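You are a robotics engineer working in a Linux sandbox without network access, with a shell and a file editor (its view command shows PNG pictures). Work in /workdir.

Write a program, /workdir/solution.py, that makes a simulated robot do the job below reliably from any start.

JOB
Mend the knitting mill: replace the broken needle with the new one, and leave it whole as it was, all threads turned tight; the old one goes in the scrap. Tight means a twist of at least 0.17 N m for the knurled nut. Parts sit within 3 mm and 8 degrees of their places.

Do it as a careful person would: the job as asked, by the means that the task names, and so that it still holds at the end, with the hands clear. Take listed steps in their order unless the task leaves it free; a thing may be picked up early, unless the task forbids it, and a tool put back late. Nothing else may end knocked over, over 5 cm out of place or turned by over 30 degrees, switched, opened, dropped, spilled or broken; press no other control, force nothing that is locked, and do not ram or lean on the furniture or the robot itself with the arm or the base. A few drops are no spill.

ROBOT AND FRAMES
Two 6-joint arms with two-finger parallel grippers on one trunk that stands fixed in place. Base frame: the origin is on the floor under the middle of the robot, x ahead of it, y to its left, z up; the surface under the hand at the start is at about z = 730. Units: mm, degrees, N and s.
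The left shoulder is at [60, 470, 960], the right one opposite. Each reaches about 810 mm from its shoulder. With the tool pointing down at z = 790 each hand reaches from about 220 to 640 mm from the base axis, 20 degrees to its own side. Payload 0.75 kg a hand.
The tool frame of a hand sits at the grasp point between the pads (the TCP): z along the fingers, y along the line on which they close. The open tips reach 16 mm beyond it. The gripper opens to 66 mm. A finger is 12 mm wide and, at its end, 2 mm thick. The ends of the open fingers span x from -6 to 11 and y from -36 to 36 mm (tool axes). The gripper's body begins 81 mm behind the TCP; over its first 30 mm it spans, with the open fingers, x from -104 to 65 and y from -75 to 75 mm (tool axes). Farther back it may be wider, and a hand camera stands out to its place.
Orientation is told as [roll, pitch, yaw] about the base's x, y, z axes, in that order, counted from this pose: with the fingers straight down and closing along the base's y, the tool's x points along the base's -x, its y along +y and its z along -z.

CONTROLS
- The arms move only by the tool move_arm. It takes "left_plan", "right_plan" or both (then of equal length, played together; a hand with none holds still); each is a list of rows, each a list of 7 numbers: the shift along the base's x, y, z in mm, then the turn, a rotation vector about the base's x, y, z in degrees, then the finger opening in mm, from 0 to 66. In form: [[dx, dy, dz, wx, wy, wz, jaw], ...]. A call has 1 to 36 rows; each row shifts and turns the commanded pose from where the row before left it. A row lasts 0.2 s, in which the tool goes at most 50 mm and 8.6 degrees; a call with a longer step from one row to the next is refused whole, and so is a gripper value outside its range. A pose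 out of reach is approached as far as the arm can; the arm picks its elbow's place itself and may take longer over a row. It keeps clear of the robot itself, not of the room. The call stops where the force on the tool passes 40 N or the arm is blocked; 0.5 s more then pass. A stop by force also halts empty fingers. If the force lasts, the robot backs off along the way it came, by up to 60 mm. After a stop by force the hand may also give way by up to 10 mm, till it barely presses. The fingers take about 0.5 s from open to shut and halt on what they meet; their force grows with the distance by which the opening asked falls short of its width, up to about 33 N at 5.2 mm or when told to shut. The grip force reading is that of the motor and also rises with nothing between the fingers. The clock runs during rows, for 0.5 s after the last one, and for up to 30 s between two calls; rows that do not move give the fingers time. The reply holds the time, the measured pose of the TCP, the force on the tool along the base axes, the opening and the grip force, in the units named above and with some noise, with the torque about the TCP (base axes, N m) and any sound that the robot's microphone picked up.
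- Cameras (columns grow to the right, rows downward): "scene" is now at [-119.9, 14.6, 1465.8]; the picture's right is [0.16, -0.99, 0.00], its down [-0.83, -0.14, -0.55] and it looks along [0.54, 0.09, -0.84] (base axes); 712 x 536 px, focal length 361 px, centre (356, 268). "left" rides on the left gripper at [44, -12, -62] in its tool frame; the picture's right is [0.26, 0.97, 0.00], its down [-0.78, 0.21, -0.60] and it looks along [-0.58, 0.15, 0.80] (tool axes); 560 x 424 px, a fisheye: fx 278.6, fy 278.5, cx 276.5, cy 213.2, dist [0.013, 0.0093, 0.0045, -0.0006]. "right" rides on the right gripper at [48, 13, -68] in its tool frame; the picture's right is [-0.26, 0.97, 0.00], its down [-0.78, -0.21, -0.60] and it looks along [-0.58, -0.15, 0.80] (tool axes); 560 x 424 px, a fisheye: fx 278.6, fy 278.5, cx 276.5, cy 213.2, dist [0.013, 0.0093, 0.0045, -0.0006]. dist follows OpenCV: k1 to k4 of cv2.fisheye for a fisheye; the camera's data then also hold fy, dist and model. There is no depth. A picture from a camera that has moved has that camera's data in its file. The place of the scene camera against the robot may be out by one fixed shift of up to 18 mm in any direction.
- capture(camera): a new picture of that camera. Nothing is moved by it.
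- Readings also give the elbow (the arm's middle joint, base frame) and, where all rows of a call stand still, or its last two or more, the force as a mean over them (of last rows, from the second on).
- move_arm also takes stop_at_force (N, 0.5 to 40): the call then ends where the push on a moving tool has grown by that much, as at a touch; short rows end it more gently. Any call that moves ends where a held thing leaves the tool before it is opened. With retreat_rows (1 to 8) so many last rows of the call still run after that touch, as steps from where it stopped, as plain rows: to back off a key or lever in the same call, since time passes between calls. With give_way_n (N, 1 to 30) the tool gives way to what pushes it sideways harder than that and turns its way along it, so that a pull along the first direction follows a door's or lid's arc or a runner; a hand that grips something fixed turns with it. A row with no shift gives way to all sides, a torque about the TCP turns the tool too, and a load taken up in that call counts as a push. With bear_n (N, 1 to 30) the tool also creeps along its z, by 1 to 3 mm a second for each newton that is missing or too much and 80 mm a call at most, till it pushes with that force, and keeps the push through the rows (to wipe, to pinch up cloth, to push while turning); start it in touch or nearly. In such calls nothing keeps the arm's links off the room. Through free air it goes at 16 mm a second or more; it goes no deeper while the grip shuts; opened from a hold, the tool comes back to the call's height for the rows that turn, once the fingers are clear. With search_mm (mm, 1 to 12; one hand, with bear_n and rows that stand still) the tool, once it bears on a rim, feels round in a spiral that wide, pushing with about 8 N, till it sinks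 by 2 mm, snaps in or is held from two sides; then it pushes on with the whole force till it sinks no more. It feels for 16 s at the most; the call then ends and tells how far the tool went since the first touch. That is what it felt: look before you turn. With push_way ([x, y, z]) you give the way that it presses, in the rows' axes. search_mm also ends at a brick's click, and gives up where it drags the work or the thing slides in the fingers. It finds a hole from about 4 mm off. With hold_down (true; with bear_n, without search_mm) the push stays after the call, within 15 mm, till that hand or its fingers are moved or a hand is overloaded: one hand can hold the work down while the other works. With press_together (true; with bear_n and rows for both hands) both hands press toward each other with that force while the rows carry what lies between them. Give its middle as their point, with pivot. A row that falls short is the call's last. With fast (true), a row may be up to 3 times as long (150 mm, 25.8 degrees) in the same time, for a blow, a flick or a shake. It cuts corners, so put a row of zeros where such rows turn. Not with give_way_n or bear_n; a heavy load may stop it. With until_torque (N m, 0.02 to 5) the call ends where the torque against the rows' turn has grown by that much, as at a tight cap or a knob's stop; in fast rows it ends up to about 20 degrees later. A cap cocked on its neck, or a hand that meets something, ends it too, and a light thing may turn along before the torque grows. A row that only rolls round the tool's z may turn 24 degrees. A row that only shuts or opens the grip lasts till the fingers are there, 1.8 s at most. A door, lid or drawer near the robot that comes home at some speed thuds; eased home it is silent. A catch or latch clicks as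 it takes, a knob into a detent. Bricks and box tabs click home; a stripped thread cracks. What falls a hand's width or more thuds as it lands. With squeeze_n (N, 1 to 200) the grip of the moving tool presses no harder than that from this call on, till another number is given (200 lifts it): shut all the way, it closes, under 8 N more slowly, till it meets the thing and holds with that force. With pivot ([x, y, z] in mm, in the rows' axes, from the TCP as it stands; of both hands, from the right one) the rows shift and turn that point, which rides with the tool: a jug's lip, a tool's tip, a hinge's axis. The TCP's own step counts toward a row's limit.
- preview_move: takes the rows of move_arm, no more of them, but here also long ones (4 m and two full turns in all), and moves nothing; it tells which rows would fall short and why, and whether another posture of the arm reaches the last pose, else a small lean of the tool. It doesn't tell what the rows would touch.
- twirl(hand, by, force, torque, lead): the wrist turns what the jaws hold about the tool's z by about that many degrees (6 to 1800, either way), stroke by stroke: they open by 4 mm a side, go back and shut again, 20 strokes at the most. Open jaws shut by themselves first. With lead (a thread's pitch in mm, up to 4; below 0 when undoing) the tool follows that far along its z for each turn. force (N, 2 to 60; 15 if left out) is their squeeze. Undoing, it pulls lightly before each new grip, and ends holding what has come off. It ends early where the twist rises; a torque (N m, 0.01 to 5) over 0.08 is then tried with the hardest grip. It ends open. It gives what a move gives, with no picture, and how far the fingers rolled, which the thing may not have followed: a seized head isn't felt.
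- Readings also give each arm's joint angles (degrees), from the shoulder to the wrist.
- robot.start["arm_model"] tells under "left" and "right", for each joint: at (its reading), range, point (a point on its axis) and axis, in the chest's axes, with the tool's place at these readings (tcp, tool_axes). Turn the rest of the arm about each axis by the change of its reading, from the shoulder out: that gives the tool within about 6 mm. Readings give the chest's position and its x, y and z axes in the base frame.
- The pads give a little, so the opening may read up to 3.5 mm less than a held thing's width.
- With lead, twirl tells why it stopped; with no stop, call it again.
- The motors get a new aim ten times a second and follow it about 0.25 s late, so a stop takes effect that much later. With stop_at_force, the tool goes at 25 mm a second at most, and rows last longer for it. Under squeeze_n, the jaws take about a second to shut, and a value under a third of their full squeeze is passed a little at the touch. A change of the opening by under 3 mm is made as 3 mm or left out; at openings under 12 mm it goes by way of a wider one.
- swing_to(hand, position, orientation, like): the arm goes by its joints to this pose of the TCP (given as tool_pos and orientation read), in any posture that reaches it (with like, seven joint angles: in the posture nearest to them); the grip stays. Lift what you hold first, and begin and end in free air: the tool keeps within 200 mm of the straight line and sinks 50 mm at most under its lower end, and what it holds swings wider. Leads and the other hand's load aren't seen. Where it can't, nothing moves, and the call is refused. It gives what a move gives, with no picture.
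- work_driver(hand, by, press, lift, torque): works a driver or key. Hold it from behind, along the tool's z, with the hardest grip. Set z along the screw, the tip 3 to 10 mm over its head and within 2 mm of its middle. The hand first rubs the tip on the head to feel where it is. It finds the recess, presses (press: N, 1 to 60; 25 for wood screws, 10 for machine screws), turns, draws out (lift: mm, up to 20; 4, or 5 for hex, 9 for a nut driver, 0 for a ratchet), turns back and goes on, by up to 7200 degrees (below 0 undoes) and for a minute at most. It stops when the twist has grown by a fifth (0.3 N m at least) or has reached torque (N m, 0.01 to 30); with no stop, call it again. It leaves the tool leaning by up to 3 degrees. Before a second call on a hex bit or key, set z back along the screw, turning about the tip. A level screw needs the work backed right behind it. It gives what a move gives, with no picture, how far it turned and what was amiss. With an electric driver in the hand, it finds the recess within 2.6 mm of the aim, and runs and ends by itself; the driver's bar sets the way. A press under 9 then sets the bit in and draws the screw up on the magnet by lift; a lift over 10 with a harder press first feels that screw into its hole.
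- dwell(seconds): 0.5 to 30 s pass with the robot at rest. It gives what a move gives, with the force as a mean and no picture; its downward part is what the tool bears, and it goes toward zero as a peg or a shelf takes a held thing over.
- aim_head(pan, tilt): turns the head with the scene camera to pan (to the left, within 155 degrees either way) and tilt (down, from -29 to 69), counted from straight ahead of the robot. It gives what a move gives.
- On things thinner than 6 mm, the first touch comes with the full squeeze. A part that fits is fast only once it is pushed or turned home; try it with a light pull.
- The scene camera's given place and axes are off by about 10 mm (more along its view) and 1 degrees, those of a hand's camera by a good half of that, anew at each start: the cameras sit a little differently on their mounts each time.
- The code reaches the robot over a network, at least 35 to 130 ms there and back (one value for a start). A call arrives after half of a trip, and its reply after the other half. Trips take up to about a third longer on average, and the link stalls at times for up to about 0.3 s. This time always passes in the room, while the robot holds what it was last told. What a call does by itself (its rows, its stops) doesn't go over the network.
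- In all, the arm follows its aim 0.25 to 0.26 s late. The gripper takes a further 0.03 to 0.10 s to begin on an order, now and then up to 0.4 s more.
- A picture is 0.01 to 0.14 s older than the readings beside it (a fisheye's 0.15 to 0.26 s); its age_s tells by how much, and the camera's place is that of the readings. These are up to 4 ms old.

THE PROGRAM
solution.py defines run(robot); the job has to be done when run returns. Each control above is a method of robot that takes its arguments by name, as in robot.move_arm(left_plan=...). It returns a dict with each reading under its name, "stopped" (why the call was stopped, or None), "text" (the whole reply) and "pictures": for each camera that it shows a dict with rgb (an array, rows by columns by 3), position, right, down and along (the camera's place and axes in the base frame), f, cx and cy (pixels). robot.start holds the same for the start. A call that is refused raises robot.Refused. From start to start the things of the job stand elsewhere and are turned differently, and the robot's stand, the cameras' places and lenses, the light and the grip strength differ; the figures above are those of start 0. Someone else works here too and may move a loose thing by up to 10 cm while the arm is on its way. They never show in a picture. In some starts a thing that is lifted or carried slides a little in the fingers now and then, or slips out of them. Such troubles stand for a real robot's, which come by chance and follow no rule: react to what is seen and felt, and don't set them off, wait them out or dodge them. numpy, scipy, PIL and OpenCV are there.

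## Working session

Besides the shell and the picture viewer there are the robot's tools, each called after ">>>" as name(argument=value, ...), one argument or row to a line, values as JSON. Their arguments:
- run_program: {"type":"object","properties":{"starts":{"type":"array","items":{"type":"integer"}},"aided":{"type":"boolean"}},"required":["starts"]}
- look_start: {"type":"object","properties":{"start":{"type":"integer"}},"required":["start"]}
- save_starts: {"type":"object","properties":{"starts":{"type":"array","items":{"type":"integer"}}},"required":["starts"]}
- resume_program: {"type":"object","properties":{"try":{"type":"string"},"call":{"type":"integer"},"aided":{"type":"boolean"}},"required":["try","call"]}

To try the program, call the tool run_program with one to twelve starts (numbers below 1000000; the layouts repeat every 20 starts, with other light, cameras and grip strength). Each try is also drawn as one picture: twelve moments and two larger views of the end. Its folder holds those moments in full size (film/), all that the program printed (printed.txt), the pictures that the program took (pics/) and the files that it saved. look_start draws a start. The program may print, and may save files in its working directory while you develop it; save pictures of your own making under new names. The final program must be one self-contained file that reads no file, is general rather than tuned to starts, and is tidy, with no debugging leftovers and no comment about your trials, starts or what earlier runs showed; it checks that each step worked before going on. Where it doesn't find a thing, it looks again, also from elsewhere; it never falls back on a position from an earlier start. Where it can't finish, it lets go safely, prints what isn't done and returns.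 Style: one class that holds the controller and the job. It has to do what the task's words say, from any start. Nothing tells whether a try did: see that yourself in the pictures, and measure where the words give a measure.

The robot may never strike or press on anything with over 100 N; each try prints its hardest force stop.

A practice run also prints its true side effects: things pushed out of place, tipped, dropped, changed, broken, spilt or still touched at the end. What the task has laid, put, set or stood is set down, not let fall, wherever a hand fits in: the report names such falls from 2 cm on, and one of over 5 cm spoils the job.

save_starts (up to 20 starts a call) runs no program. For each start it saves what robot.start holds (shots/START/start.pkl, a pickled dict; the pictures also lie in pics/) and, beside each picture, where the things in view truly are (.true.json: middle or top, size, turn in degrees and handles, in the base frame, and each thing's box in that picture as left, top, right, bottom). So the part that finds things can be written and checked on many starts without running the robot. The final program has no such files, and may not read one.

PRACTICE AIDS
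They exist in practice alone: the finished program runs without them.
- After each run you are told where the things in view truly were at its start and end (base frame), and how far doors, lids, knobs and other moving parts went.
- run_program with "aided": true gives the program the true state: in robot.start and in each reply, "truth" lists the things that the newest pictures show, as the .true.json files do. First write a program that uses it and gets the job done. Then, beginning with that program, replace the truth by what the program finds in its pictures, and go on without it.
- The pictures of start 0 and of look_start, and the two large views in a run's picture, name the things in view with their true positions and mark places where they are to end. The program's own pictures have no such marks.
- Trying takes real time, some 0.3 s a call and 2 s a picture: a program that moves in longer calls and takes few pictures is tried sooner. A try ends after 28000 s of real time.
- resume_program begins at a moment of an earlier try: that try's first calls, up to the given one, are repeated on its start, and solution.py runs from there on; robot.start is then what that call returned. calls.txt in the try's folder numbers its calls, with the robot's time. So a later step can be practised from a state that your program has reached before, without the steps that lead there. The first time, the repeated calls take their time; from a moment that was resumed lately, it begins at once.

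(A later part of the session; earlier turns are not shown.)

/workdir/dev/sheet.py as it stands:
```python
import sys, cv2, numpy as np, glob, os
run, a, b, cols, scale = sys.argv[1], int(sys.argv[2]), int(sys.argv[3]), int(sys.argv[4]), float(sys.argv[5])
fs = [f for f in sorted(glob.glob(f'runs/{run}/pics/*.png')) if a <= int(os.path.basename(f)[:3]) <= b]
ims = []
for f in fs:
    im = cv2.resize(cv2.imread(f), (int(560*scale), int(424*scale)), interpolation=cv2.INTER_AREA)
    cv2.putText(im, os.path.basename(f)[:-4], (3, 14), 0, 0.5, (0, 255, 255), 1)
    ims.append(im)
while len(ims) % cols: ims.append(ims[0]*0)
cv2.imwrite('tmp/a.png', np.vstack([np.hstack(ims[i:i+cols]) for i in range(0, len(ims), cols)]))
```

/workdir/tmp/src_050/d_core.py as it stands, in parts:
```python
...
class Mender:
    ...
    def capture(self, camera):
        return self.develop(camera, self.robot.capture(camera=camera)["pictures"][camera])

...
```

View /workdir/tmp/a.png

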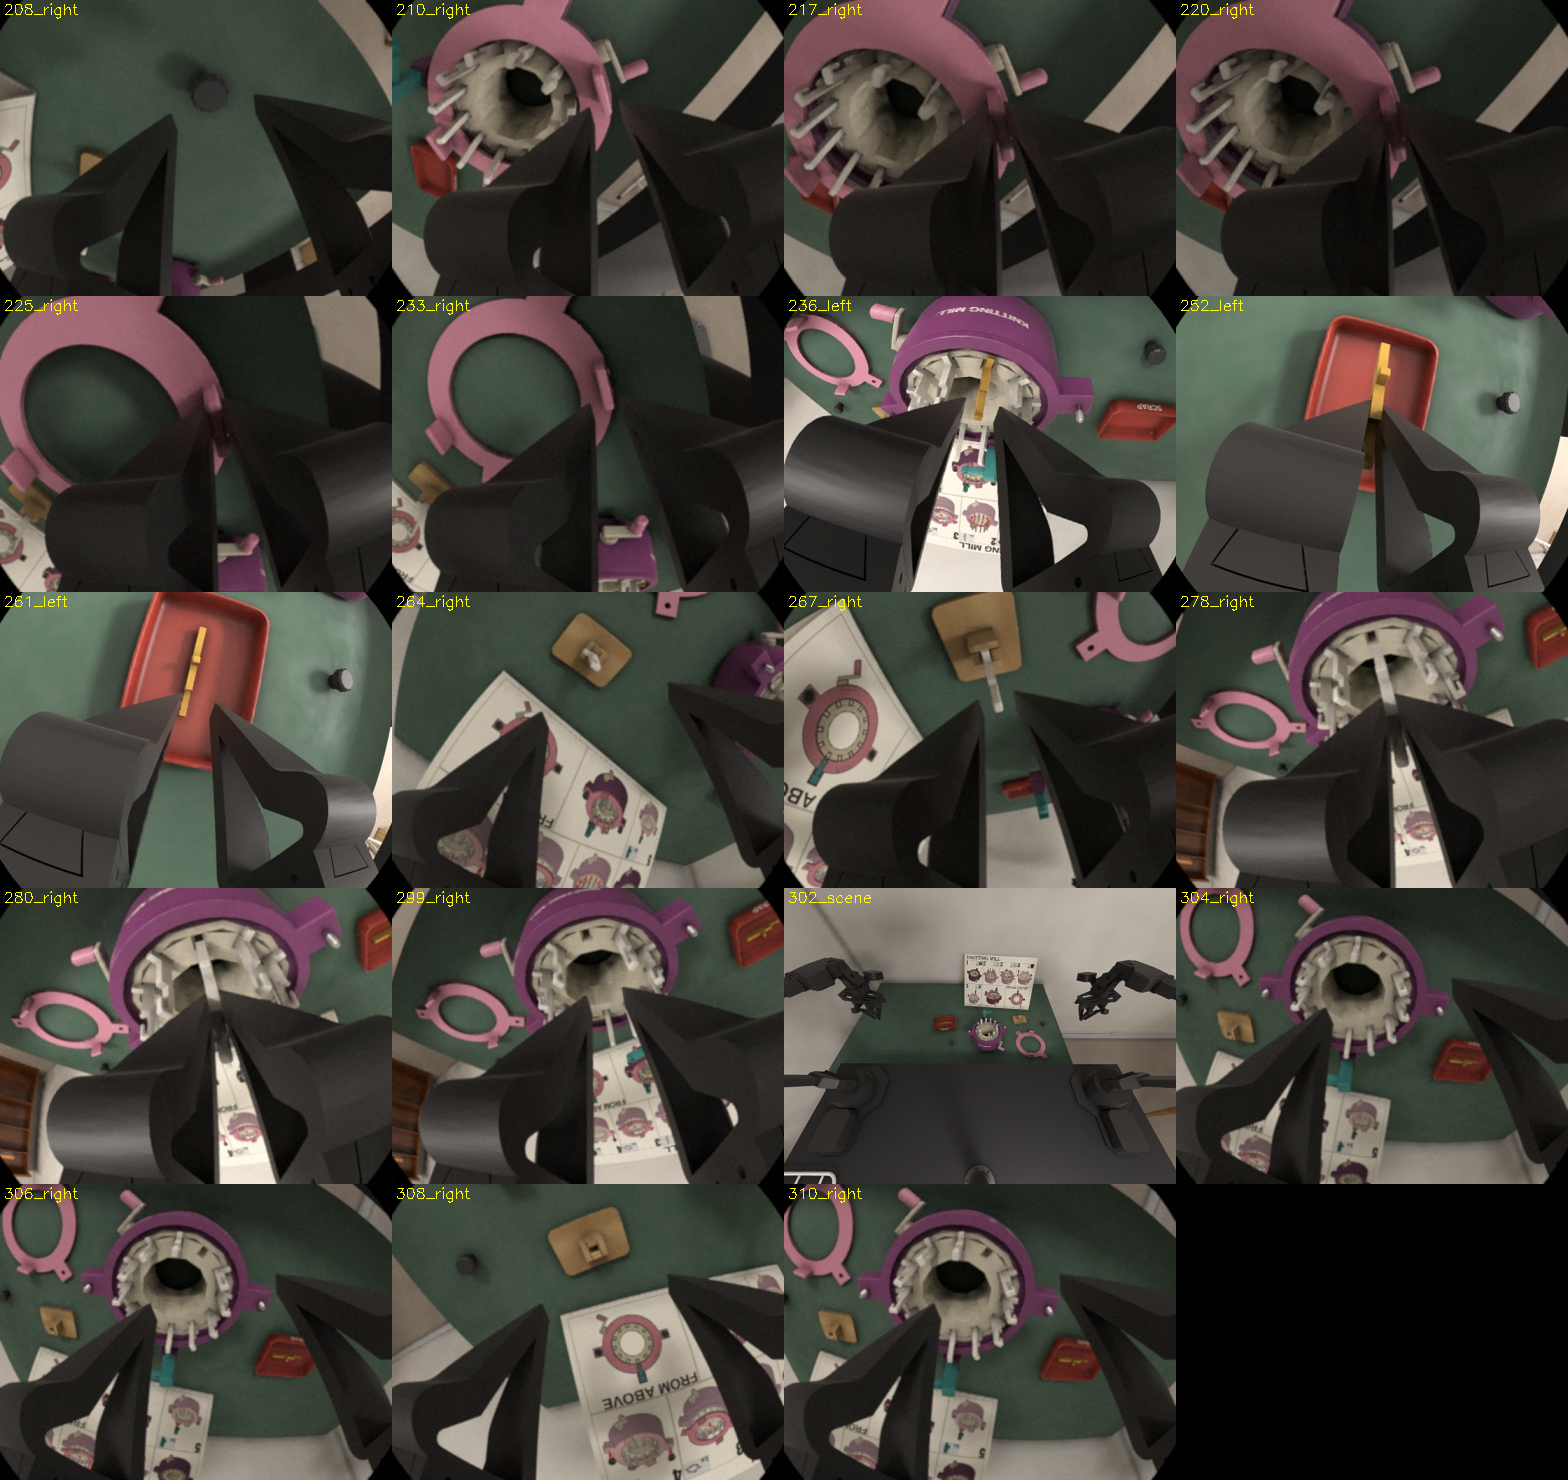

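```bash
cd /workdir && cat src/f_skill.py
```

```text
    # Planning

    @staticmethod
    def ease(hand, T, lift):
        """How comfortably a hand takes a pose, backs away and rises from it, or minus infinity if it can't."""
        if put(T, FINGERS)[:, 2].min() < TABLE_Z:
            return -np.inf
        q, above, behind = (inverse(hand, P) for P in (T, raised(T, lift), T @ pose((0, 0, -50))))
        least = min(leeway(q), leeway(above), leeway(behind) + 3, 24)
        return least - 25 * T[2, 2] - abs(q[5]) / 30 if least > 3 else -np.inf

    def holds(self, name, parent=None, goals=(), count=4, taker=None):
        """Some ways to take a part and bring it to one of these poses on a parent, the best first.

        A taker is a hand that gets the part from the other one.
        """
        thing, ways, found = self.things[name], [], []
        start, base = self.where(name), self.where(parent) if parent else np.eye(4)
        others = [*thing.spare, *thing.pinches * (thing.parent is None and not taker)] * (parent != "mill")
        grasps = [(G, 0) for G in thing.grasps] + [(G, 50) for G in others]
        for hand in [taker] if taker else [thing.parent] if thing.parent in HANDS else HANDS:
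            clearance = self.room(hand, thing.opening, (name, partner(hand)), {})
            held = thing.parent == hand and not taker
            for G, flaw in [(inv(thing.T), 0)] if held else grasps:
                first = [] if held or taker else [start @ G]
                merit = min((self.ease(hand, T, thing.clear + 25) for T in first), default=99)
                flaw += sum(60 * np.exp(-norm(gap(T, missed) / np.repeat([40, 200], 3)))
                            for T, missed in product(first, self.missed))
                for goal in (goals or [None]) if merit > -np.inf else ():
                    last = [] if goal is None else [base @ goal @ G]
                    flatness = 0 if goal is None else 40 * (1 - abs(goal[2, 2]))
                    least = min([merit] + [self.ease(hand, T, thing.clear + 25) for T in last])
                    ways.append((least + flatness - flaw, hand, G, goal, first + last, clearance))
        for merit, hand, G, goal, tools, clearance in sorted(ways, key=lambda way: -way[0]):
            if merit == -np.inf or sum(way.merit >= merit + 20 for way in found) >= count:
                break
            if any(way.hand == hand and way.G is G for way in found):
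                continue
            space = min((clearance(T @ pose((0, 0, -back))) for T in tools for back in (0, 15)), default=5)
            if space > 0.5:
                found.append(Record(merit=merit + 4 * min(space, 5), hand=hand, G=G, goal=goal))
        return sorted(found, key=lambda way: -way.merit)

    def meeting(self, name, giver, taker):
        """A pose of a part in the air at which it can pass from one grasp to another, or None."""
        body = hand_shape(self.things[name].opening)
        between, points = inv(giver.G) @ taker.G, skin(body)
        for T in (between, between @ pose((0, 0, -25)), pose((0, 0, 25)) @ between):
            if any(distance(body, put(D, points), 4) < 3.5 for D in (T, inv(T))):
                return None
        turns = Rotation.random(20000, self.rng).as_matrix()
        inward = [(turns @ way.G[:3, 2]) @ [1, -2 * np.sign(SHOULDER[way.hand][1]), -2] for way in (giver, taker)]
        places = [pose((self.rng.uniform(340, 440), self.rng.uniform(-80, 80), 1000), R)
                  for R in turns[np.argsort(-np.minimum(*inward))[:200]]]
        merits = [min(self.ease(way.hand, P @ way.G, 0) for way in (giver, taker)) for P in places]
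        return places[np.argmax(merits)] if max(merits) > 0 else None

    def relay(self, name, parent, goals):
        """Ways in which the hands hold a part in turn, till one of them can bring it to its goal."""
        def extended(way, chains):
            for taker, *later in chains:
                meeting = self.meeting(name, way, taker) if taker.hand != way.hand else None
                if meeting is not None:
                    return [way, Record(**vars(taker), meeting=meeting), *later]

        ends = [way for hand in HANDS for way in self.holds(name, parent, goals, 99, hand)]
        starts, chains = self.holds(name, count=99), [[way] for way in sorted(ends, key=lambda way: -way.merit)]
        for _ in range(3):
            for chain in filter(None, (extended(way, chains) for way in starts)):
                return chain
            ways = [Record(hand=hand, G=G) for hand in HANDS for G in self.things[name].spare]
            chains = list(filter(None, (extended(way, chains) for way in ways)))
        return []

    def presses(self, hand, point):
        """Poses in which a hand's shut fingers bear on a point of the mill, the best first."""
        clearance, point, found = self.room(hand, 0, [partner(hand)]), put(self.where("mill"), point), []
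        for swing, lean, roll in product((-30, 0, 30), (5, 20, 35, 50, 65), (-40, 0, 40)):
            T = grasp(point, bearing(hand, point) + swing, lean) @ turn("z", roll)
            tips = put(T, FINGERS)
            T = pose(point - tips[tips[:, 2] < tips[:, 2].min() + 1].mean(0)) @ T
            if self.ease(hand, T, 40) > -np.inf and clearance(raised(T, 8)) > 5.5:
                found.append((self.ease(hand, T, 40), T))
        return [T for _, T in sorted(found, key=lambda way: -way[0])]

    def with_helper(self, name, ways):
        """The way to take a part that leaves the other hand the best place to hold the mill down, and that place."""
        body, found = hand_shape(self.things[name].opening), []
        points = {hand: [(abs(angle), T) for angle in (-30, -45, -60, 65, -75, 78, -105, 105, -118, 120)
                         for T in self.presses(partner(hand), put(turn("z", angle), (69, 0, 90)))]
                  for hand in {way.hand for way in ways}}
        for way in ways:
            tool = self.where(name) @ way.G
            swept = [(body, T) for T in (tool, raised(tool, 40), tool @ pose((0, 0, -45)))]
            clearance = self.room(partner(way.hand), 0, [*self.things, way.hand], other=swept)
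            angle, T = next(((angle, T) for angle, T in points[way.hand] if clearance(T) > 16), (None, None))
            if angle:
                found.append((way.merit - angle / 3, way, inv(self.where("mill")) @ T))
        if not found:
            raise Trouble(f"the hands can't hold the mill and the {name}")
        return max(found, key=lambda choice: choice[0])[1:]

    def footprint(self, name, T):
        points, middle = skin(self.things[name].shape)[::5], corners_of(self.things[name].shape).mean(0)
        return put(T, np.r_[points, (points[::3] + middle) / 2, [middle]])[:, :2]

    def elbow_room(self, name, spared=()):
        """A function that tells how far a part at a pose keeps from all else on the table and from the table's ends."""
        others = [self.footprint(n, self.where(n)) for n, thing in self.things.items()
                  if n != name and self.known(n) and thing.parent not in HANDS]
        away = ndimage.distance_transform_edt(np.histogram2d(*np.concatenate(others + list(spared)).T, GRID)[0] == 0)
        away = CELL * np.minimum(away, 3 * ndimage.distance_transform_edt(np.pad(self.table, 1))[1:-1, 1:-1])
        own = np.c_[self.footprint(name, np.eye(4)), np.zeros(len(self.footprint(name, np.eye(4))))]
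        return lambda T: away[cells_of(put(T, own))].min()

    def parking(self, name):
        """A way to take a part and to set it on the table, well away from all else and from the ring's place."""
        thing, now = self.things[name], self.where(name)
        ring_follows = name in NUTS and self.things["ring"].parent == "mill"
        room = self.elbow_room(name, [self.footprint("ring", self.parking("ring").goal)] if ring_follows else [])
        for (lay, rest), way in product(thing.lays, self.holds(name, count=12)):
            clearance, found = self.room(way.hand, thing.opening, (name, partner(way.hand)), {}), []
            for x, y, swing in product(range(280, 541, 20), range(-500, 501, 20), (-40, -20, 0, 20, 40)):
                shift = bearing(way.hand, np.array([x, y, 0])) - bearing(way.hand, now[:3, 3])
                P = flat(x, y, TABLE_Z, heading(now @ inv(lay)) + shift + swing)
                if room(P @ rest) > 20:
                    merit = min(room(P @ rest), 70) / 2.5 - norm(P[:2, 3] - now[:2, 3]) / 40 + min(x - 340, 0) / 6
                    found.append((merit + self.ease(way.hand, P @ lay @ way.G, 60), P))
            for merit, P in sorted(found, key=lambda place: -place[0]):
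                if merit > -np.inf and clearance(raised(P @ lay @ way.G, 20)) > 20:
                    way.goal, way.rest = P @ lay, P @ rest
                    return way
        raise Trouble(f"there is no room on the table for the {name}")

    # Handling

    def root(self, name):
        parent = self.things[name].parent
        return self.root(parent) if parent in self.things else name

    def look(self, hand, *names):
        for name in self.parts_on(hand):
            self.check_grip(hand, name)
        shot = self.capture(hand)
        for name in names:
            if not self.sight(shot, name) and self.things[name].parent != partner(hand):
                raise Trouble(f"the {name} isn't where it was")

    def close_in(self, hand, name, G, opening):
        """Bring the hand before a pose on a thing, and look at the thing from there."""
        if self.where(partner(hand))[2, 3] < 990 and self.arms[partner(hand)].jaw:
            self.withdraw(partner(hand))
        self.arms[hand].jaw = float(opening)
        for _ in range(3):
            T = self.where(name) @ G @ pose((0, 0, -45))
            self.travel(hand, T)
            self.look(hand, self.root(name))
            if norm(gap(T, self.where(name) @ G @ pose((0, 0, -45)))[:3]) < 12:
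                return

    def holding(self, hand, name):
        return min(abs(self.opening(hand) - width) for width in self.things[name].widths) < 2.5

    def check_grip(self, hand, name):
        if not self.holding(hand, name):
            raise Trouble(f"the {name} isn't between the fingers")

    def take_over(self, hand, name, G):
        """Note that the fingers have shut on a part, which squares it but for its place between the pads."""
        off = untwist(inv(self.where(name) @ G) @ self.where(hand)) * [1, 0, 1, 0, 1, 0]
        self.loosen(self.root(name), 1, 0.5)
        self.settle(name, hand, inv(G @ twist(off)))
        self.doubt("thing", name, [0.5, 0.3, 0.5, 0.7, 1, 0.7], G)

    def grip(self, hand, name, G):
        self.close_in(hand, name, G, self.things[name].opening)
        T = self.where(name) @ G
        self.reach(hand, T @ pose((0, 0, -30)), 1.3)
        self.line(hand, T, step=8)
        if norm(gap(self.where(hand), T)[:3]) > 9:
            self.missed.append(T)
            raise Trouble(f"the fingers can't get round the {name}")
        self.reach(hand, T, 1.0, tries=3)
        if put(T, FINGERS)[:, 2].min() < TABLE_Z + 1.2:
            self.line(hand, raised(T, -3), push=0)
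        self.jaws(hand, 0)
        self.check_grip(hand, name)

    def touch(self, hand, P):
        """Set the shut fingers on the mill, at a pose in its frame."""
        self.close_in(hand, "mill", raised(P, 25) @ pose((0, 0, 25)), 0)
        self.reach(hand, raised(self.where("mill") @ P, 10), 1.3)
        self.line(hand, raised(self.where("mill") @ P, -2), push=0)
        self.loosen("mill", 1, 0.5)

    def press(self, hand, P, force):
        """Bear on the mill at a pose in its frame; False if the robot's own force limit ended that."""
        done = self.line(hand, raised(self.where("mill") @ P, -2), push=force, rest=4)
        if norm(gap(self.where("mill") @ P, self.where(hand))[:3]) > 8:
            raise Trouble(f"the {hand} hand slid off the mill")
        return done

    def hold_down(self, hand, P, force):
        while not self.press(hand, P, force) and force > 2:
            force -= 2

    def lift_off(self, hand):
        """Take the fingers off what they press on, and away."""
        self.line(hand, raised(self.where(hand), 30), push=0)
        self.arms[hand].jaw = 30.0
        self.withdraw(hand)

    def draw(self, hand, name, P, height, most):
        """Pull a part straight up to a height over the pose P, harder only while it stays put."""
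        start, helper, pull, now = self.where(hand), self.where(partner(hand)), 0.0, gap(P, self.where(name))[2]
        while now < height:
            step = np.clip(height + 2 - now, 6, 12 if now > 3.5 else 6)
            self.line(hand, raised(P, now + step) @ inv(self.things[name].T), push=-pull)
            before, now = now, gap(P, self.where(name))[2]
            pull = 0.0 if now - before > 3 else pull + 2.0
            if pull > most or gap(helper, self.where(partner(hand)))[2] > 2.5:
                self.line(hand, start, push=0)
                return False
        return True

    def height(self, name):
        """How far a part on the mill stands over its place."""
        return self.things[name].T[2, 3] - HOME[name][2, 3]

    def rise(self, hand, name):
        """Lead the ring up along the needles, level and well centred, since it would catch under their hooks."""
        thing, T = self.things[name], inv(self.where("mill") @ HOME[name]) @ self.where(name)
        first = max(thing.mouth + 4, T[2, 3] + 60 * norm(T[:2, 2]))
        for height in np.arange(first, max(thing.clear, first + 1), 11):
            self.look(hand, "mill", name)
            P = self.where("mill") @ HOME[name] @ flat(0, 0, height, heading(T))
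            self.reach(hand, P @ inv(thing.T), 0.9, thing.T)

    def lift(self, hand, name, G, most=8):
        """Take the gripped part off the place where it is."""
        thing = self.things[name]
        parent, T, hooked = thing.parent, thing.T, name == "ring" and thing.parent == "mill"
        depth = max(thing.mouth - self.height(name), 2) if hooked else thing.mouth if parent else 8
        self.take_over(hand, name, G)
        if not self.draw(hand, name, self.where(name), depth, most):
            self.settle(name, parent, T)
            return False
        thing.seats = [(parent, T)] if parent else []
        if hooked:
            self.rise(hand, name)
        self.line(hand, raised(self.where(hand), 20))
        self.check_grip(hand, name)
        return True

    def pick_up(self, name, way):
        if self.things[name].parent not in HANDS:
            self.grip(way.hand, name, way.G)
            if not self.lift(way.hand, name, way.G):
                raise Trouble(f"the {name} won't come")

    def hand_over(self, name, way):
        giver, thing = partner(way.hand), self.things[name]
        self.withdraw(way.hand)
        self.travel(giver, way.meeting @ inv(thing.T))
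        self.check_grip(giver, name)
        self.grip(way.hand, name, way.G)
        self.take_over(way.hand, name, way.G)
        self.jaws(giver, thing.opening)
        self.line(giver, self.where(giver) @ pose((0, 0, -50)), step=10)
        self.withdraw(giver)
        self.check_grip(way.hand, name)

    def fetch(self, name, parent=None, goals=()):
        """Get a part into a hand that can bring it to one of these poses on a parent."""
        stands = self.things[name].parent is None and self.where(name)[2, 2] > 0.9
        ways = self.holds(name, parent, goals)[:1] or not stands and self.relay(name, parent, goals)
        if not ways:
            self.park(name)
            ways = self.holds(name, parent, goals)[:1] or self.relay(name, parent, goals)
        if not ways:
            raise Trouble(f"no hand can carry the {name}")
        self.pick_up(name, ways[0])
        for way in ways[1:]:
            self.hand_over(name, way)
        return ways[-1]

    def sink(self, hand, name, P, height, most, mouth=-99):
        """Lower a part to a height over the pose P, pushing harder only while it stays put.

        Below the mouth of a seat, the part is left to find its own way.
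        """
        push, now = 0.0, gap(P, self.where(name))[:3]
        while now[2] > height + 1:
            aim = pose((*(0.7 * now[:2] * (now[2] < mouth - 3)), now[2] - np.clip(now[2] - height, 4, 7)))
            self.line(hand, aim @ P @ inv(self.things[name].T), push=push)
            self.check_grip(hand, name)
            before, now = now, gap(P, self.where(name))[:3]
            push += 2.0 * (before[2] - now[2] < 1.5)
            if push > most:
                return False
        return True

    def enter(self, hand, name, seat):
        """Lead a part into the mouth of its seat on the mill, feeling round it if need be."""
        thing = self.things[name]
        thing.seats.append(("mill", seat))

        def tool(T, height):
            return self.where("mill") @ raised(T, height) @ inv(thing.T)

        self.travel(hand, tool(seat, thing.clear + 16))
        self.look(hand, "mill", name)
        if thing.clear > thing.mouth:
            self.reach(hand, tool(seat, thing.clear + 5), 1.2, thing.T)
        for attempt in range(10):
            shifted = pose(0.8 * np.sqrt(max(attempt - 1, 0)) * turn("z", 137 * attempt)[:3, 0]) @ seat
            self.line(hand, tool(shifted, thing.mouth + 5))
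            self.look(hand, "mill", name)
            self.reach(hand, tool(shifted, thing.mouth + 4), 0.9, thing.T)
            if self.sink(hand, name, self.where("mill") @ shifted, thing.inside, thing.push, thing.mouth):
                return
            self.loosen(name, 3, 3)
        raise Trouble(f"the {name} won't go into its seat")

    def let_go(self, hand, name, parent, T, sigma=np.zeros(6)):
        self.line(hand, self.where(hand), push=0)
        self.jaws(hand, self.things[name].opening)
        self.settle(name, parent, T, sigma)
        self.line(hand, self.where(hand) @ pose((0, 0, -45)), step=10)

    def seat(self, hand, name, seat, most=4, tolerance=3):
        """Put the part in the hand into its seat, let go, and see that it sits there."""
        self.enter(hand, name, seat)
        self.sink(hand, name, self.where("mill") @ seat, 1, most, self.things[name].mouth)
        self.let_go(hand, name, "mill", seat, [1, 1, 2, 1, 1, 1])
        self.look(hand, "mill", name)
        off = untwist(inv(seat) @ self.things[name].T)
        if norm(off[:3]) > tolerance or norm(off[3:]) > 5:
            raise Trouble(f"the {name} doesn't sit in its place")
        self.settle(name, "mill", seat)

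    def park(self, name):
        """Stand a part on a free place of the table."""
        thing, way = self.things[name], self.parking(name)
        hand, P = way.hand, way.goal
        self.pick_up(name, way)
        self.travel(hand, raised(P @ inv(thing.T), 25))
        self.check_grip(hand, name)
        self.sight(self.capture(hand), name)
        self.line(hand, raised(P @ inv(thing.T), 7))
        self.sink(hand, name, P, -2, 0)
        off = gap(P, self.where(name))
        self.let_go(hand, name, None, moved(way.rest, off * [1, 1, 0, 0, 0, 1]))
        self.loosen(name, 1.5, 2)
        thing.seats = []
        self.look(hand, name)

    def nut_grasp(self, hand, name):
        """The grasp of a nut from above, with the wrist turned as it is."""
        return turn("z", heading(inv(self.where(name)) @ self.where(hand) @ DOWN)) @ self.things[name].grasps[0]

    def slide_out(self, name):
        """Slide the mill a little away from the robot's platform by a nut, so that the fingers can turn round that."""
        ways = [way for way in self.holds(name, count=12) if abs((self.where(name) @ way.G)[1, 1]) > 0.85]
        for way in ways[:1]:
            self.grip(way.hand, name, way.G)
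            shift = pose((NEAREST_NUT + 10 - self.where(name)[0, 3], 0, 0))
            self.line(way.hand, shift @ self.where(way.hand), step=3)
            self.things["mill"].T = shift @ self.where("mill")
            self.loosen("mill", 6, 5)
            self.let_go(way.hand, name, "mill", self.things[name].T)
            self.look(way.hand, "mill")

    def over_nut(self, name):
        """Bring a hand's open fingers round a nut on its stud; tell which hand that is."""
        if self.where(name)[0, 3] < NEAREST_NUT:
            self.slide_out(name)
        for way in self.holds(name, count=1):
            self.close_in(way.hand, name, way.G, self.things[name].opening)
            self.line(way.hand, self.where(name) @ way.G, step=8)
            return way.hand
        raise Trouble(f"no hand can turn the {name}")

    def regrip(self, hand, name, wrist):
        """Open the fingers round a nut, wind the wrist to an angle, centre them on the nut and shut them again."""
        self.slacken(hand, self.things[name].opening)
        sunk = gap(self.where(hand), self.where(name) @ self.nut_grasp(hand, name))[2]
        if sunk > 2:
            self.line(hand, raised(self.where(hand), sunk + 1))
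        self.roll(hand, wrist)
        self.look(hand, "mill")
        T = self.where(name) @ self.nut_grasp(hand, name)
        if norm(gap(self.where(hand), T)[:2]) > 7:
            raise Trouble("the mill has moved")
        self.reach(hand, T, 1.2, tries=3)
        self.jaws(hand, 0)
        self.check_grip(hand, name)

    def turn_nut(self, hand, name, wrist):
        """Turn the gripped nut till the wrist is at an angle, and note how high that leaves it on its thread."""
        before = self.joints(hand)[5]
        self.roll(hand, wrist)
        height = self.height(name) - PITCH * (self.joints(hand)[5] - before) / 360
        self.things[name].T = raised(HOME[name], np.clip(height, 0, THREAD))
        self.loosen("mill", 1, 0.5)

    def tighten(self, hand, name):
        """Turn the gripped nut on for a stroke, in ever smaller steps as it comes home; True once it is tight.

        A twist that stays firm without rising counts too: it is as much as the fingers and the mill's feet can bear.
        """
        twists = [0.0] * max(TIGHT)
        while self.joints(hand)[5] < STROKE - 5 and len(twists) < 90:
            step = 2 if twists[-1] > SNUG else max(12, 360 * (self.height(name) - 1) / PITCH)
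            self.turn_nut(hand, name, min(inverse(hand, self.arms[hand].command)[5] + step, STROKE))
            twists.append(self.reply[hand + "_moment"][2])
            if any(np.mean(twists[-steps:]) > least for steps, least in TIGHT.items()):
                return True
        return False

    def get_clear(self, hand):
        """Back a hand away from the work, with the part that it still holds."""
        for name in self.parts_on(hand):
            if not self.holding(hand, name):
                self.lose(name)
        if self.room(hand, self.opening(hand))(self.where(hand)) < 25:
            if not self.parts_on(hand):
                self.jaws(hand, min(self.opening(hand) + 10, 66))
                ways = [raised(self.where(hand), up) @ pose((0, 0, -back)) for up, back in ((5, 45), (40, 0), (0, 0))]
                self.line(hand, max(ways, key=lambda T: min(leeway(inverse(hand, T)), 0)), step=10, push=0)
            for name in self.parts_on(hand):
                seats = [self.where(parent) @ T for parent, T in self.things[name].seats[-1:] if self.known(parent)]
                P = next((P for P in seats if norm(gap(P, self.where(name))[:2]) < 6), self.where(name))
                if not self.draw(hand, name, P, gap(P, self.where(name))[2] + 35, 6):
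                    self.let_go(hand, name, "mill", inv(self.where("mill")) @ self.where(name), [2, 2, 2, 2, 2, 2])
        self.withdraw(hand)
```

```bash
cd /workdir && python dev/sheet.py 050_start506 267 299 2 1.5; cat runs/050_start506/pics/280_right.json; cat runs/050_start506/pics/299_right.json; cat runs/050_start506/pics/278_right.json
```

```text
{"position": [265.1, 24.9, 909.9], "right": [0.4996, 0.8601, 0.1036], "down": [0.3292, -0.2991, 0.8956], "along": [0.8012, -0.4133, -0.4327], "f": 278.6, "cx": 276.5, "cy": 213.2, "fy": 278.5, "dist": [0.013, 0.0093, 0.0045, -0.0006], "model": "fisheye", "age_s": 0.178}{"position": [258.1, 29.3, 949.0], "right": [0.5025, 0.859, 0.0978], "down": [0.3699, -0.3159, 0.8737], "along": [0.7815, -0.4028, -0.4766], "f": 278.6, "cx": 276.5, "cy": 213.2, "fy": 278.5, "dist": [0.013, 0.0093, 0.0045, -0.0006], "model": "fisheye", "age_s": 0.194}{"position": [263.8, 25.7, 922.9], "right": [0.507, 0.8546, 0.1127], "down": [0.3236, -0.3098, 0.894], "along": [0.7989, -0.4167, -0.4336], "f": 278.6, "cx": 276.5, "cy": 213.2, "fy": 278.5, "dist": [0.013, 0.0093, 0.0045, -0.0006], "model": "fisheye", "age_s": 0.205}
```

View /workdir/tmp/a.png

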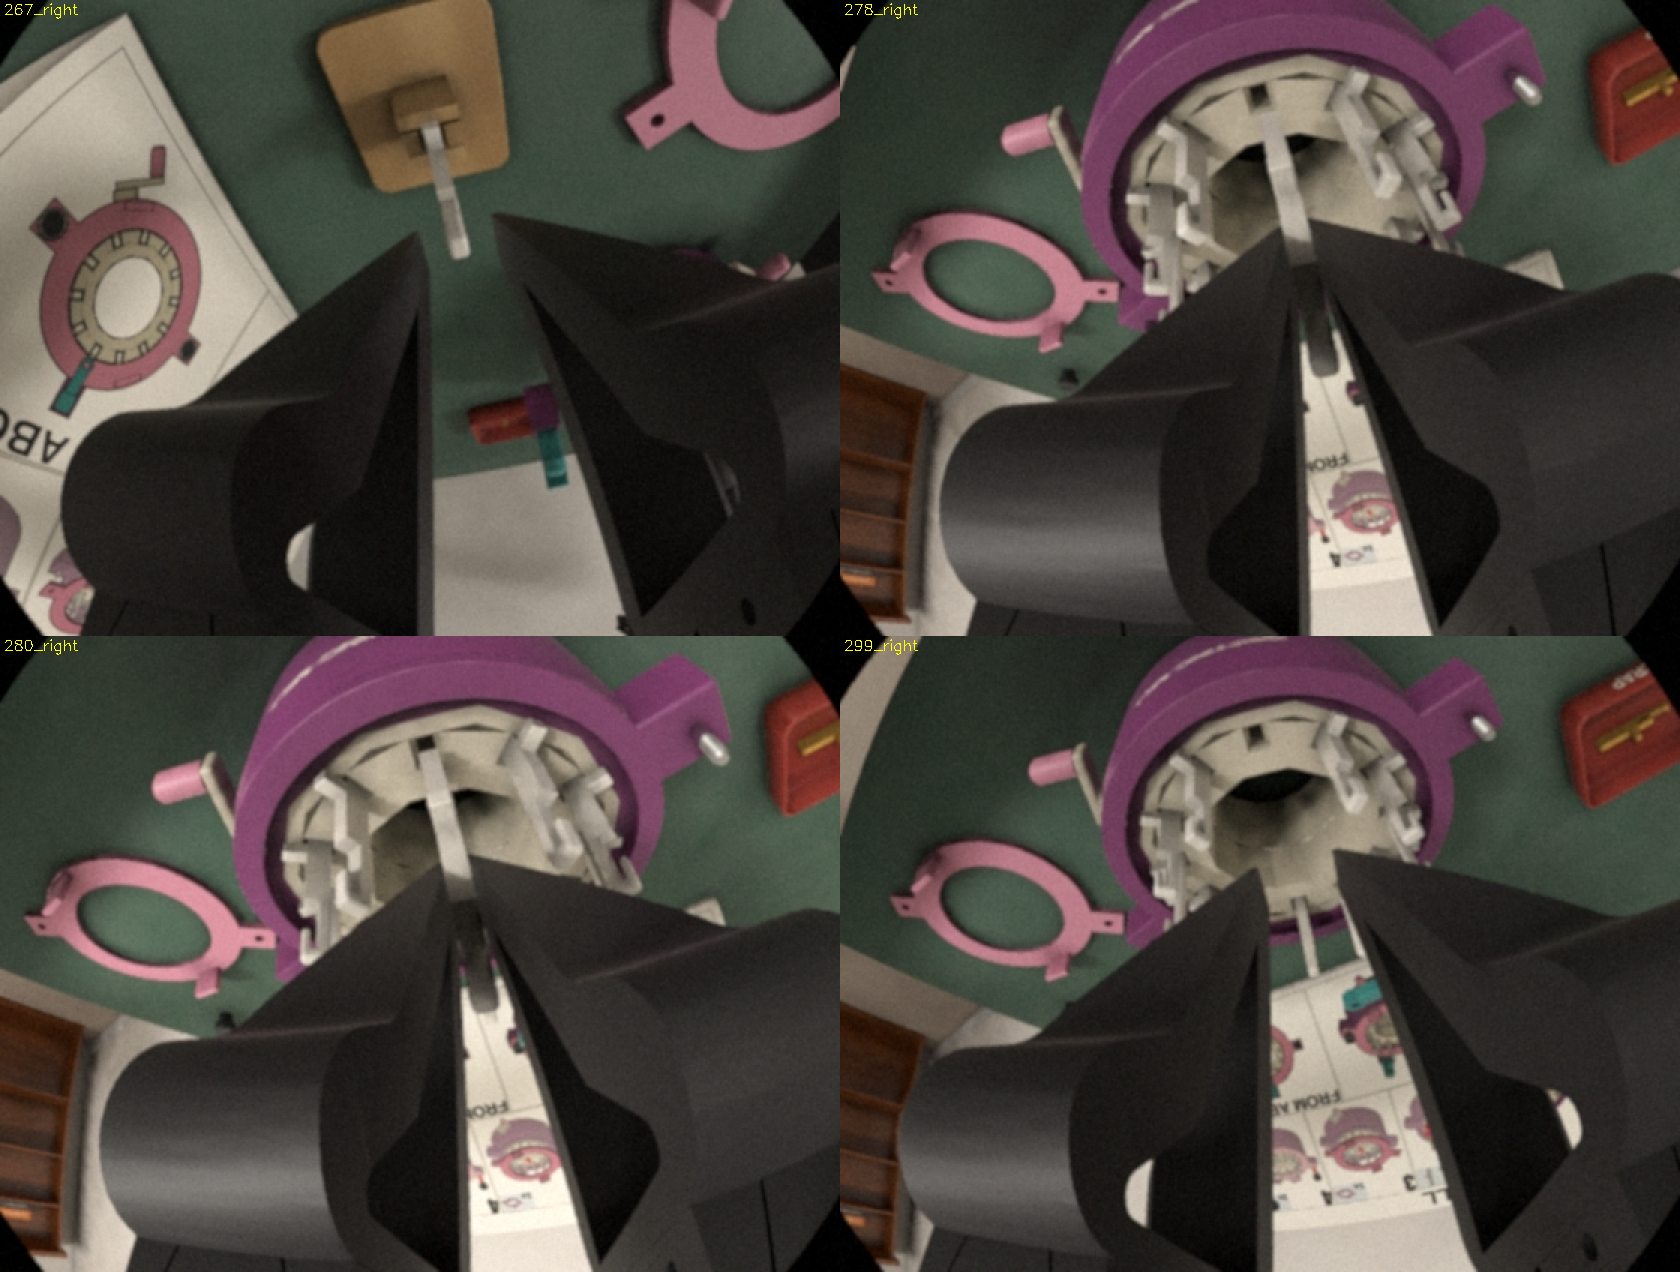

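```bash
cd /workdir && cp solution.py tmp/solution_050.py && cat > solution.py <<'EOF'
def run(robot):
    print({k: v for k, v in robot.start.items() if k.startswith("right")})
    for cam in ("right", "scene"):
        r = robot.capture(camera=cam)
        for t in r.get("truth", []):
            print(cam, t)
EOF
```

```text
(no output)
```

>>> resume_program(
  try="050_start506",
  call=255,
  aided=true,
)

```text
start 506: the program ran to its end; ended at 484 s after 2 calls; force stops 0; side effects: mill needle8 is still touched; picture: runs/051_start506/film.png
truly, at the start (base frame, mm): knitting mill middle [380.0, -39.0, 779.0], turned -81.0 degrees; needle middle [385.0, -92.0, 816.0], turned -81.0 degrees; needle middle [410.0, -81.0, 816.0], turned -51.0 degrees; needle middle [427.0, -59.0, 816.0], turned -21.0 degrees; needle middle [430.0, -31.0, 816.0], turned 9.0 degrees; needle middle [419.0, -5.0, 816.0], turned 39.0 degrees; needle middle [396.0, 11.0, 816.0], turned 69.0 degrees; needle middle [368.0, 14.0, 816.0], turned 99.0 degrees; needle middle [343.0, 3.0, 816.0], turned 129.0 degrees; needle middle [520.0, -250.0, 774.0], turned -87.0 degrees; needle middle [323.0, -47.0, 816.0], turned -171.0 degrees; needle middle [334.0, -73.0, 816.0], turned -141.0 degrees; needle middle [357.0, -89.0, 816.0], turned -111.0 degrees; needle ring middle [377.0, -39.0, 828.0], turned -81.0 degrees; yarn guide middle [457.0, -27.0, 825.0], turned -81.0 degrees; knurled nut middle [362.0, 54.0, 830.0], turned -81.0 degrees
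truly, at the end (base frame, mm): knitting mill middle [379.0, -38.0, 779.0], turned -82.0 degrees; needle middle [383.0, -92.0, 816.0], turned -82.0 degrees; needle middle [409.0, -81.0, 816.0], turned -52.0 degrees; needle middle [426.0, -59.0, 816.0], turned -22.0 degrees; needle middle [396.0, 12.0, 816.0], turned 68.0 degrees; needle middle [368.0, 15.0, 816.0], turned 98.0 degrees; needle middle [342.0, 4.0, 816.0], turned 128.0 degrees; needle middle [333.0, -17.0, 844.0], turned 158.0 degrees; needle middle [322.0, -46.0, 816.0], turned -172.0 degrees; needle middle [333.0, -71.0, 816.0], turned -142.0 degrees; needle middle [355.0, -88.0, 816.0], turned -112.0 degrees; needle ring middle [342.0, -280.0, 744.0], turned -142.0 degrees; yarn guide middle [475.0, -41.0, 826.0], turned 8.0 degrees; knurled nut middle [344.0, 153.0, 741.0], turned 32.0 degrees; knurled nut middle [483.0, -382.0, 741.0], turned -6.0 degrees; broken needle middle [486.0, 206.0, 742.0], turned -84.0 degrees
 [23.0, 23.0, 21.0], 'yaw': 32.0, 'tilt': 0, 'foot_top_z': [730.0, 751.0]}
right {'name': 'knurled nut', 'centre': [483.0, -382.0, 741.0], 'size': [23.0, 23.0, 21.0], 'yaw': -6.0, 'tilt': 0, 'foot_top_z': [730.0, 751.0]}
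scene {'name': 'knitting mill', 'centre': [379.0, -38.0, 779.0], 'size': [212.0, 211.0, 99.0], 'yaw': -82.0, 'tilt': 0, 'foot_top_z': [730.0, 829.0]}
scene {'name': 'needle', 'centre': [383.0, -92.0, 816.0], 'size': [16.0, 5.0, 72.0], 'yaw': -82.0, 'tilt': 0, 'foot_top_z': [780.0, 852.0]}
scene {'name': 'needle', 'centre': [409.0, -81.0, 816.0], 'size': [16.0, 5.0, 72.0], 'yaw': -52.0, 'tilt': 0, 'foot_top_z': [780.0, 852.0]}
scene {'name': 'needle', 'centre': [426.0, -59.0, 816.0], 'size': [16.0, 5.0, 72.0], 'yaw': -22.0, 'tilt': 0, 'foot_top_z': [780.0, 852.0]}
scene {'name': 'needle', 'centre': [396.0, 12.0, 816.0], 'size': [16.0, 5.0, 72.0], 'yaw': 68.0, 'tilt': 0, 'foot_top_z': [780.0, 852.0]}
scene {'name': 'needle', 'centre': [368.0, 15.0, 816.0], 'size': [16.0, 5.0, 72.0], 'yaw': 98.0, 'tilt': 0, 'foot_top_z': [780.0, 852.0]}
scene {'name': 'needle', 'centre': [342.0, 4.0, 816.0], 'size': [16.0, 5.0, 72.0], 'yaw': 128.0, 'tilt': 0, 'foot_top_z': [780.0, 852.0]}
scene {'name': 'needle', 'centre': [333.0, -17.0, 844.0], 'size': [16.0, 5.0, 72.0], 'yaw': 158.0, 'tilt': 3, 'foot_top_z': [808.0, 881.0]}
scene {'name': 'needle', 'centre': [322.0, -46.0, 816.0], 'size': [16.0, 5.0, 72.0], 'yaw': -172.0, 'tilt': 0, 'foot_top_z': [780.0, 852.0]}
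scene {'name': 'needle', 'centre': [333.0, -71.0, 816.0], 'size': [16.0, 5.0, 72.0], 'yaw': -142.0, 'tilt': 0, 'foot_top_z': [780.0, 852.0]}
scene {'name': 'needle', 'centre': [355.0, -88.0, 816.0], 'size': [16.0, 5.0, 72.0], 'yaw': -112.0, 'tilt': 0, 'foot_top_z': [780.0, 852.0]}
scene {'name': 'needle ring', 'centre': [342.0, -280.0, 744.0], 'size': [212.0, 160.0, 28.0], 'yaw': -142.0, 'tilt': 0, 'foot_top_z': [730.0, 758.0]}
scene {'name': 'yarn guide', 'centre': [475.0, -41.0, 826.0], 'size': [16.0, 49.0, 62.0], 'yaw': 8.0, 'tilt': 0, 'foot_top_z': [795.0, 857.0]}
scene {'name': 'knurled nut', 'centre': [344.0, 153.0, 741.0], 'size': [23.0, 23.0, 21.0], 'yaw': 32.0, 'tilt': 0, 'foot_top_z': [730.0, 751.0]}
scene {'name': 'knurled nut', 'centre': [483.0, -382.0, 741.0], 'size': [23.0, 23.0, 21.0], 'yaw': -6.0, 'tilt': 0, 'foot_top_z': [730.0, 751.0]}
scene {'name': 'broken needle', 'centre': [486.0, 206.0, 742.0], 'size': [16.0, 5.0, 72.0], 'yaw': -84.0, 'tilt': 90, 'foot_top_z': [734.0, 750.0]}
```

```bash
cd /workdir && cp tmp/solution_050.py solution.py && head -c 900 runs/051_start506/printed.txt; echo; ls runs/051_start506/pics | tail; python dev/sheet.py 051_start506 0 999 2 1.5; cat src/b_parts.py
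```

```text
{'right_tool_pos': [339.4, -10.1, 867.7], 'right_orientation': [-0.6, -25.5, -16.5], 'right_contact_force': [1.6, 5.2, 7.0], 'right_mean force': [1.28, 4.12, 6.8], 'right_moment': [-0.23, 0.21, -0.12], 'right_opening': 4.1, 'right_finger_force': 32.4, 'right_joint angles': [67.9, 40.9, 0.0, 68.4, -27.0, 70.7, 93.5], 'right_elbow': [150.9, -246.1, 1148.1], "right joints allow a turn about the tool's z of": [80.0, -260.0]}
right {'name': 'knitting mill', 'centre': [379.0, -38.0, 779.0], 'size': [212.0, 211.0, 99.0], 'yaw': -82.0, 'tilt': 0, 'foot_top_z': [730.0, 829.0]}
right {'name': 'needle', 'centre': [383.0, -92.0, 816.0], 'size': [16.0, 5.0, 72.0], 'yaw': -82.0, 'tilt': 0, 'foot_top_z': [780.0, 852.0]}
right {'name': 'needle', 'centre': [409.0, -81.0, 816.0], 'size': [16.0, 5.0, 72.0], 'yaw': -52.0, 'tilt': 0, 'foot_top_z': [780.0, 852.0]}
right {'name': 'needle', 'centre': [426.0, -5
298_right.json
298_right.png
299_scene.json
299_scene.png
def needle_shape(colour):
    """Origin at the foot of the shank, x towards the butt; only a whole needle, which is white, has a hook."""
    pieces = [(-4, 4, 0, 52.3), (-4, -0.9, 52.3, 72), (4, 12, 29, 33.5)] + [(-0.9, 3.5, 64, 72)] * (colour == WHITE)
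    return [box(colour, x0, x1, 2.45, z0, z1) for x0, x1, z0, z1 in pieces]


def mill_shape(empty_slot=None):
    """Origin on the table under the middle of the ring, x towards the yarn guide."""
    cylinder = [63.4 * turn("z", a)[:2, 0] for a in range(15, 360, 30)]
    solids = [tube(PURPLE, 0, 0, 68, 78.4, 0, 84), plate(CREAM, cylinder, 10, 78), box(PURPLE, 87.2, 109, 10.8, 58, 84)]
    for side in (-1, 1):
        solids += [box(PURPLE, 75, 105.7, 12.7, 63.5, 84, turn("z", 90 * side)),
                   tube(STEEL, 0, 94 * side, 0, 3, 84, 99, False)]
    return solids + [hull(WHITE, put(slot_pose(k), s.corners)) for k in range(12) if k != empty_slot
                     for s in needle_shape(WHITE)]


def ring_shape():
    lugs = [box(PINK, 75, 106, 13, 0, 6, turn("z", a)) for a in (90, 270)]
    tabs = [box(PINK, 71.3, 76.8, 13.6, 6, 27.5, turn("z", a)) for a in (40, 220)]
    return [tube(PINK, 0, 0, 56.6, 80, 0, 6)] + lugs + tabs


def nut_shape():
    return [tube(BLACK, 0, 0, 0, 11.5, 11.5, 20), tube(BLACK, 0, 0, 0, 7.5, 0, 11.5)]


def guide_shape():
    return [box(TEAL, -7.6, 7.6, 7.6, 20.3, 62), box(TEAL, -6.1, 6.1, 6.1, 0, 20.3),
            box(TEAL, -34, -7.6, 5.7, 47.8, 55), tube(TEAL, -34, 0, 2.8, 7, 47.8, 55)]


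def rounded(half_length, half_width, radius):
    corner = [(half_length - radius + radius * np.cos(a), half_width - radius + radius * np.sin(a))
              for a in np.radians([0, 30, 60, 90])]
    return [(sx * x, sy * y) for sx, sy in ((1, 1), (-1, 1), (-1, -1), (1, -1)) for x, y in corner[::sx * sy]]


def plate(colour, outline, z0, z1):
    n = len(outline)
    return prism(colour, outline, z0, z1, edges=[(k + i, k + (i + 1) % n) for k in (0, n) for i in range(n)])


def stand_shape():
    return [plate(WOOD, rounded(40, 30, 8), 0, 7.5), box(WOOD, -11, 11, 9.5, 7.5, 28, edges=[])]


def tray_shape():
    outer, inner = rounded(63.4, 43.8, 11), rounded(60.4, 40.8, 8)
    walls = [prism(RED, [outer[i - 1], outer[i], inner[i], inner[i - 1]], 0, 27, edges=[(0, 1), (4, 5)])
             for i in range(len(outer))]
    return [prism(RED, inner, 0, 3, edges=[])] + walls


def finger_shape(opening):
    solids = []
    for side in (-1, 1):
        blade = [(8.4, 0, 16), (8.4, 1.84, 16), (-1.45, -0.08, 15.8), (-26.9, 7.06, -54), (18.4, 6.28, -38),
                 (18.9, 26, -38), (-23.9, 22, -54), (-0.95, 2.84, 14.8)]
        knuckle = [(x, y, z) for y in (6.5, 27.5) for x, z in
                   ((19.8, -38), (24.8, -43), (26.3, -50), (25.3, -56), (19.8, -60), (-27.2, -58), (-27.2, -53))]
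        root = [(x, y, z) for x in (-18, 20) for y in (7, 28) for z in (-95, -58)]
        for corners, edges in ((blade, [(0, 2), (2, 3), (1, 5), (0, 4)]), (knuckle, []), (root, [])):
            solids.append(hull(FINGER, (np.array(corners) + [0, opening / 2, 0]) * [1, side, 1], edges))
    return solids


def palm_shape():
    return [box(FINGER, -24, 30, 75, -122, -81), box(FINGER, -32, 36, 36, -215, -81),
            box(FINGER, -106, -24, 23, -136, -94), box(FINGER, 26, 66, 26, -92, -60)]


def hand_shape(opening):
    return finger_shape(opening) + palm_shape()


def slot_pose(k):
    return turn("z", 30 * k) @ pose((50, 0, 50))


def grasp(point, yaw, lean):
    """Pose of a tool that points down at a point, leaning back from the direction yaw."""
    return flat(*point, yaw) @ turn("y", -lean) @ DOWN


def cells_of(points):
    """Where points lie in a map of the table."""
    return tuple(np.digitize(points[..., k], GRID[k][1:-1]) for k in (0, 1))


def corners_of(shape):
    return np.concatenate([s.corners for s in shape])


def lying(shape, tilt, spin):
    """Pose in which a shape touches a level surface, its top tilted towards x, to fall flat round the origin."""
    T, corners = turn("y", tilt) @ turn("z", spin), corners_of(shape)
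    return pose((-corners[:, 2].max() / 2 * (tilt % 180 > 0), 0, -put(T, corners)[:, 2].min())) @ T


def pinch(point, yaw, lean):
    """Like grasp, but with the ends of the fingers at the point."""
    return grasp(point, yaw, lean) @ pose((-3.5, 0, -16))


def low_pinches(rests, heights, floor):
    """Grasps of a fallen part at these heights of its axis, with the ends of the fingers just over the table."""
    grasps = []
    for rest, z, yaw, lean in product(rests, heights, (0, 180), (-35, 0, 35)):
        G = pinch(put(rest, (0, 0, z)), yaw, lean)
        grasps.append(inv(rest) @ G @ pose((0, 0, (floor - put(G, FINGERS)[:, 2].min()) / G[2, 2])))
    return grasps


def side_grasps(heights):
    """Grasps that leave the top of a part to the other hand."""
    return [pinch((0, 0, z), yaw, lean) @ pose((0, 0, 5))
            for z, yaw, lean in product(heights, (0, 180), (90, -90, 135, -135))]


def describe(shape, rests=(np.eye(4),), period=360, tilts=(), spare=(), pinches=(), push=2, play=(1, 1, 4, 2, 2, 2),
             **handling):
    """The record of a thing.

    rests: its ways to rest on the table; period: the turn after which it looks the same.
    lays: poses in which it may be let go, upright or at one of the tilts, each with the rest that follows.
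    grasps: those that can fit it; spare: those for handing it over; pinches: those for picking it up after a fall.
    widths: what the fingers read when they hold it; opening: how far they open for it.
    clear, mouth, inside: heights over its seat at which it is free, enters the seat, and is surely in.
    push: how hard it may be pressed to enter; play: how far askew it may lie after a fall on its seat.
    parent, T: what it is on and its pose there; seats, last: where to look for it once it is lost.
    """
    lays = [(rest, rest) for rest in rests]
    lays += [(lying(shape, tilt, spin), rests[spin < 0]) for tilt in tilts for spin in (90, -90, 0, -180)]
    return Record(shape=shape, rests=rests, period=period, lays=lays, spare=spare, pinches=pinches, push=push,
                  play=play, parent=None, T=None, seats=[], last=None, **handling)


def make_guide():
    rests = [lying(guide_shape(), 90, spin) for spin in (90, -90, 0)]
    grasps = [grasp((0, 0, 54), yaw, lean) for yaw in (0, 180) for lean in range(-16, 50, 8)]
    return describe(guide_shape(), rests, tilts=(62, 45), grasps=grasps, spare=side_grasps([8, 27]),
                    pinches=low_pinches(rests, [10, 40], 4), widths=[12, 15], opening=28, clear=20, mouth=20, inside=15)


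def make_ring():
    grasps = [turn("z", tab) @ grasp((74, 0, 28), yaw, lean)
              for tab in (220, 40) for yaw in (90, -90) for lean in range(0, 50, 8)]
    return describe(ring_shape(), period=180, grasps=grasps, widths=[5], opening=13, clear=38, mouth=15, inside=7,
                    push=0, play=(18, 18, 18, 12, 12, 8))


def make_nut():
    rests, yaws = [lying(nut_shape(), tilt, 0) for tilt in (0, 90, 180)], range(0, 360, 30)
    grasps = [grasp((0, 0, 24), yaw, 0) for yaw in yaws]
    spare = [pinch((0, 0, 7), yaw, 180) for yaw in yaws] + side_grasps([4, 16])
    pinches = low_pinches(rests[1:2], [3], 3)
    pinches += [pinch((0, 0, 15), yaw, lean) @ pose((0, 0, 6)) for yaw in yaws for lean in (-30, 30)]
    return describe(nut_shape(), rests, period=30, grasps=grasps, spare=spare, pinches=pinches,
                    widths=[14.5, 22], opening=38, clear=9, mouth=9, inside=6.5)


def make_needle(colour):
    rests = [lying(needle_shape(colour), 90, spin) for spin in (90, -90, 180)]
    grasps = [grasp((0, 0, 58), yaw, lean) for yaw in (0, 180) for lean in range(-16, 60, 8)]
    grasps += [pinch((0, 0, 44), yaw, lean) for yaw in (90, -90) for lean in range(-24, 33, 8)]
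    return describe(needle_shape(colour), rests, tilts=(90, 62, 45, 30), grasps=grasps, spare=side_grasps([9, 26]),
                    pinches=low_pinches(rests, [14, 44], 1), widths=[4.5, 7.5], opening=16,
                    clear=28, mouth=28, inside=22)


def make_things():
    return {"mill": describe(mill_shape()), "stand": describe(stand_shape(), period=180),
            "tray": describe(tray_shape(), period=180), "guide": make_guide(), "ring": make_ring(),
            "left nut": make_nut(), "right nut": make_nut(),
            "old needle": make_needle(ORANGE), "new needle": make_needle(WHITE)}


FINGERS = corners_of(finger_shape(0))
NUTS = ("left nut", "right nut")
HOME = {"ring": pose((0, 0, 84)), "left nut": pose((0, 94, 90)), "right nut": pose((0, -94, 90)),
        "guide": pose((98, 0, 64))}
IN_STAND = [flat(0, 0, 8, yaw) for yaw in (0, 180)]
LEVELS = {GREEN: TABLE_Z, PINK: TABLE_Z + 90}
PLATFORM = [box(FINGER, -200, 185, 600, 760, 836)]
NEAREST_NUT = 228.0
PITCH, THREAD, STROKE, MOST_STROKES = 1.0, 6.0, 165, 12
HOLDS = (8, 11, 14)  # N, with which a hand holds the mill down while the other one pulls
SNUG = 0.17  # N m as read, which with the wrist's friction is up to 0.1 more than a nut gets
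TIGHT = {3: 0.35, 8: 0.29, 12: 0.25}  # N m as read, on average over so many steps
CELL = 5.0
GRID = [np.arange(190, 761, CELL), np.arange(-560, 561, CELL)]
FIT_NOISE = np.array([0.15, 0.15, 0.15, 0.1, 0.1, 0.1])
FAIR_FIT, GOOD_FIT, SURE_FIT = 0.38, 0.5, 0.65
```

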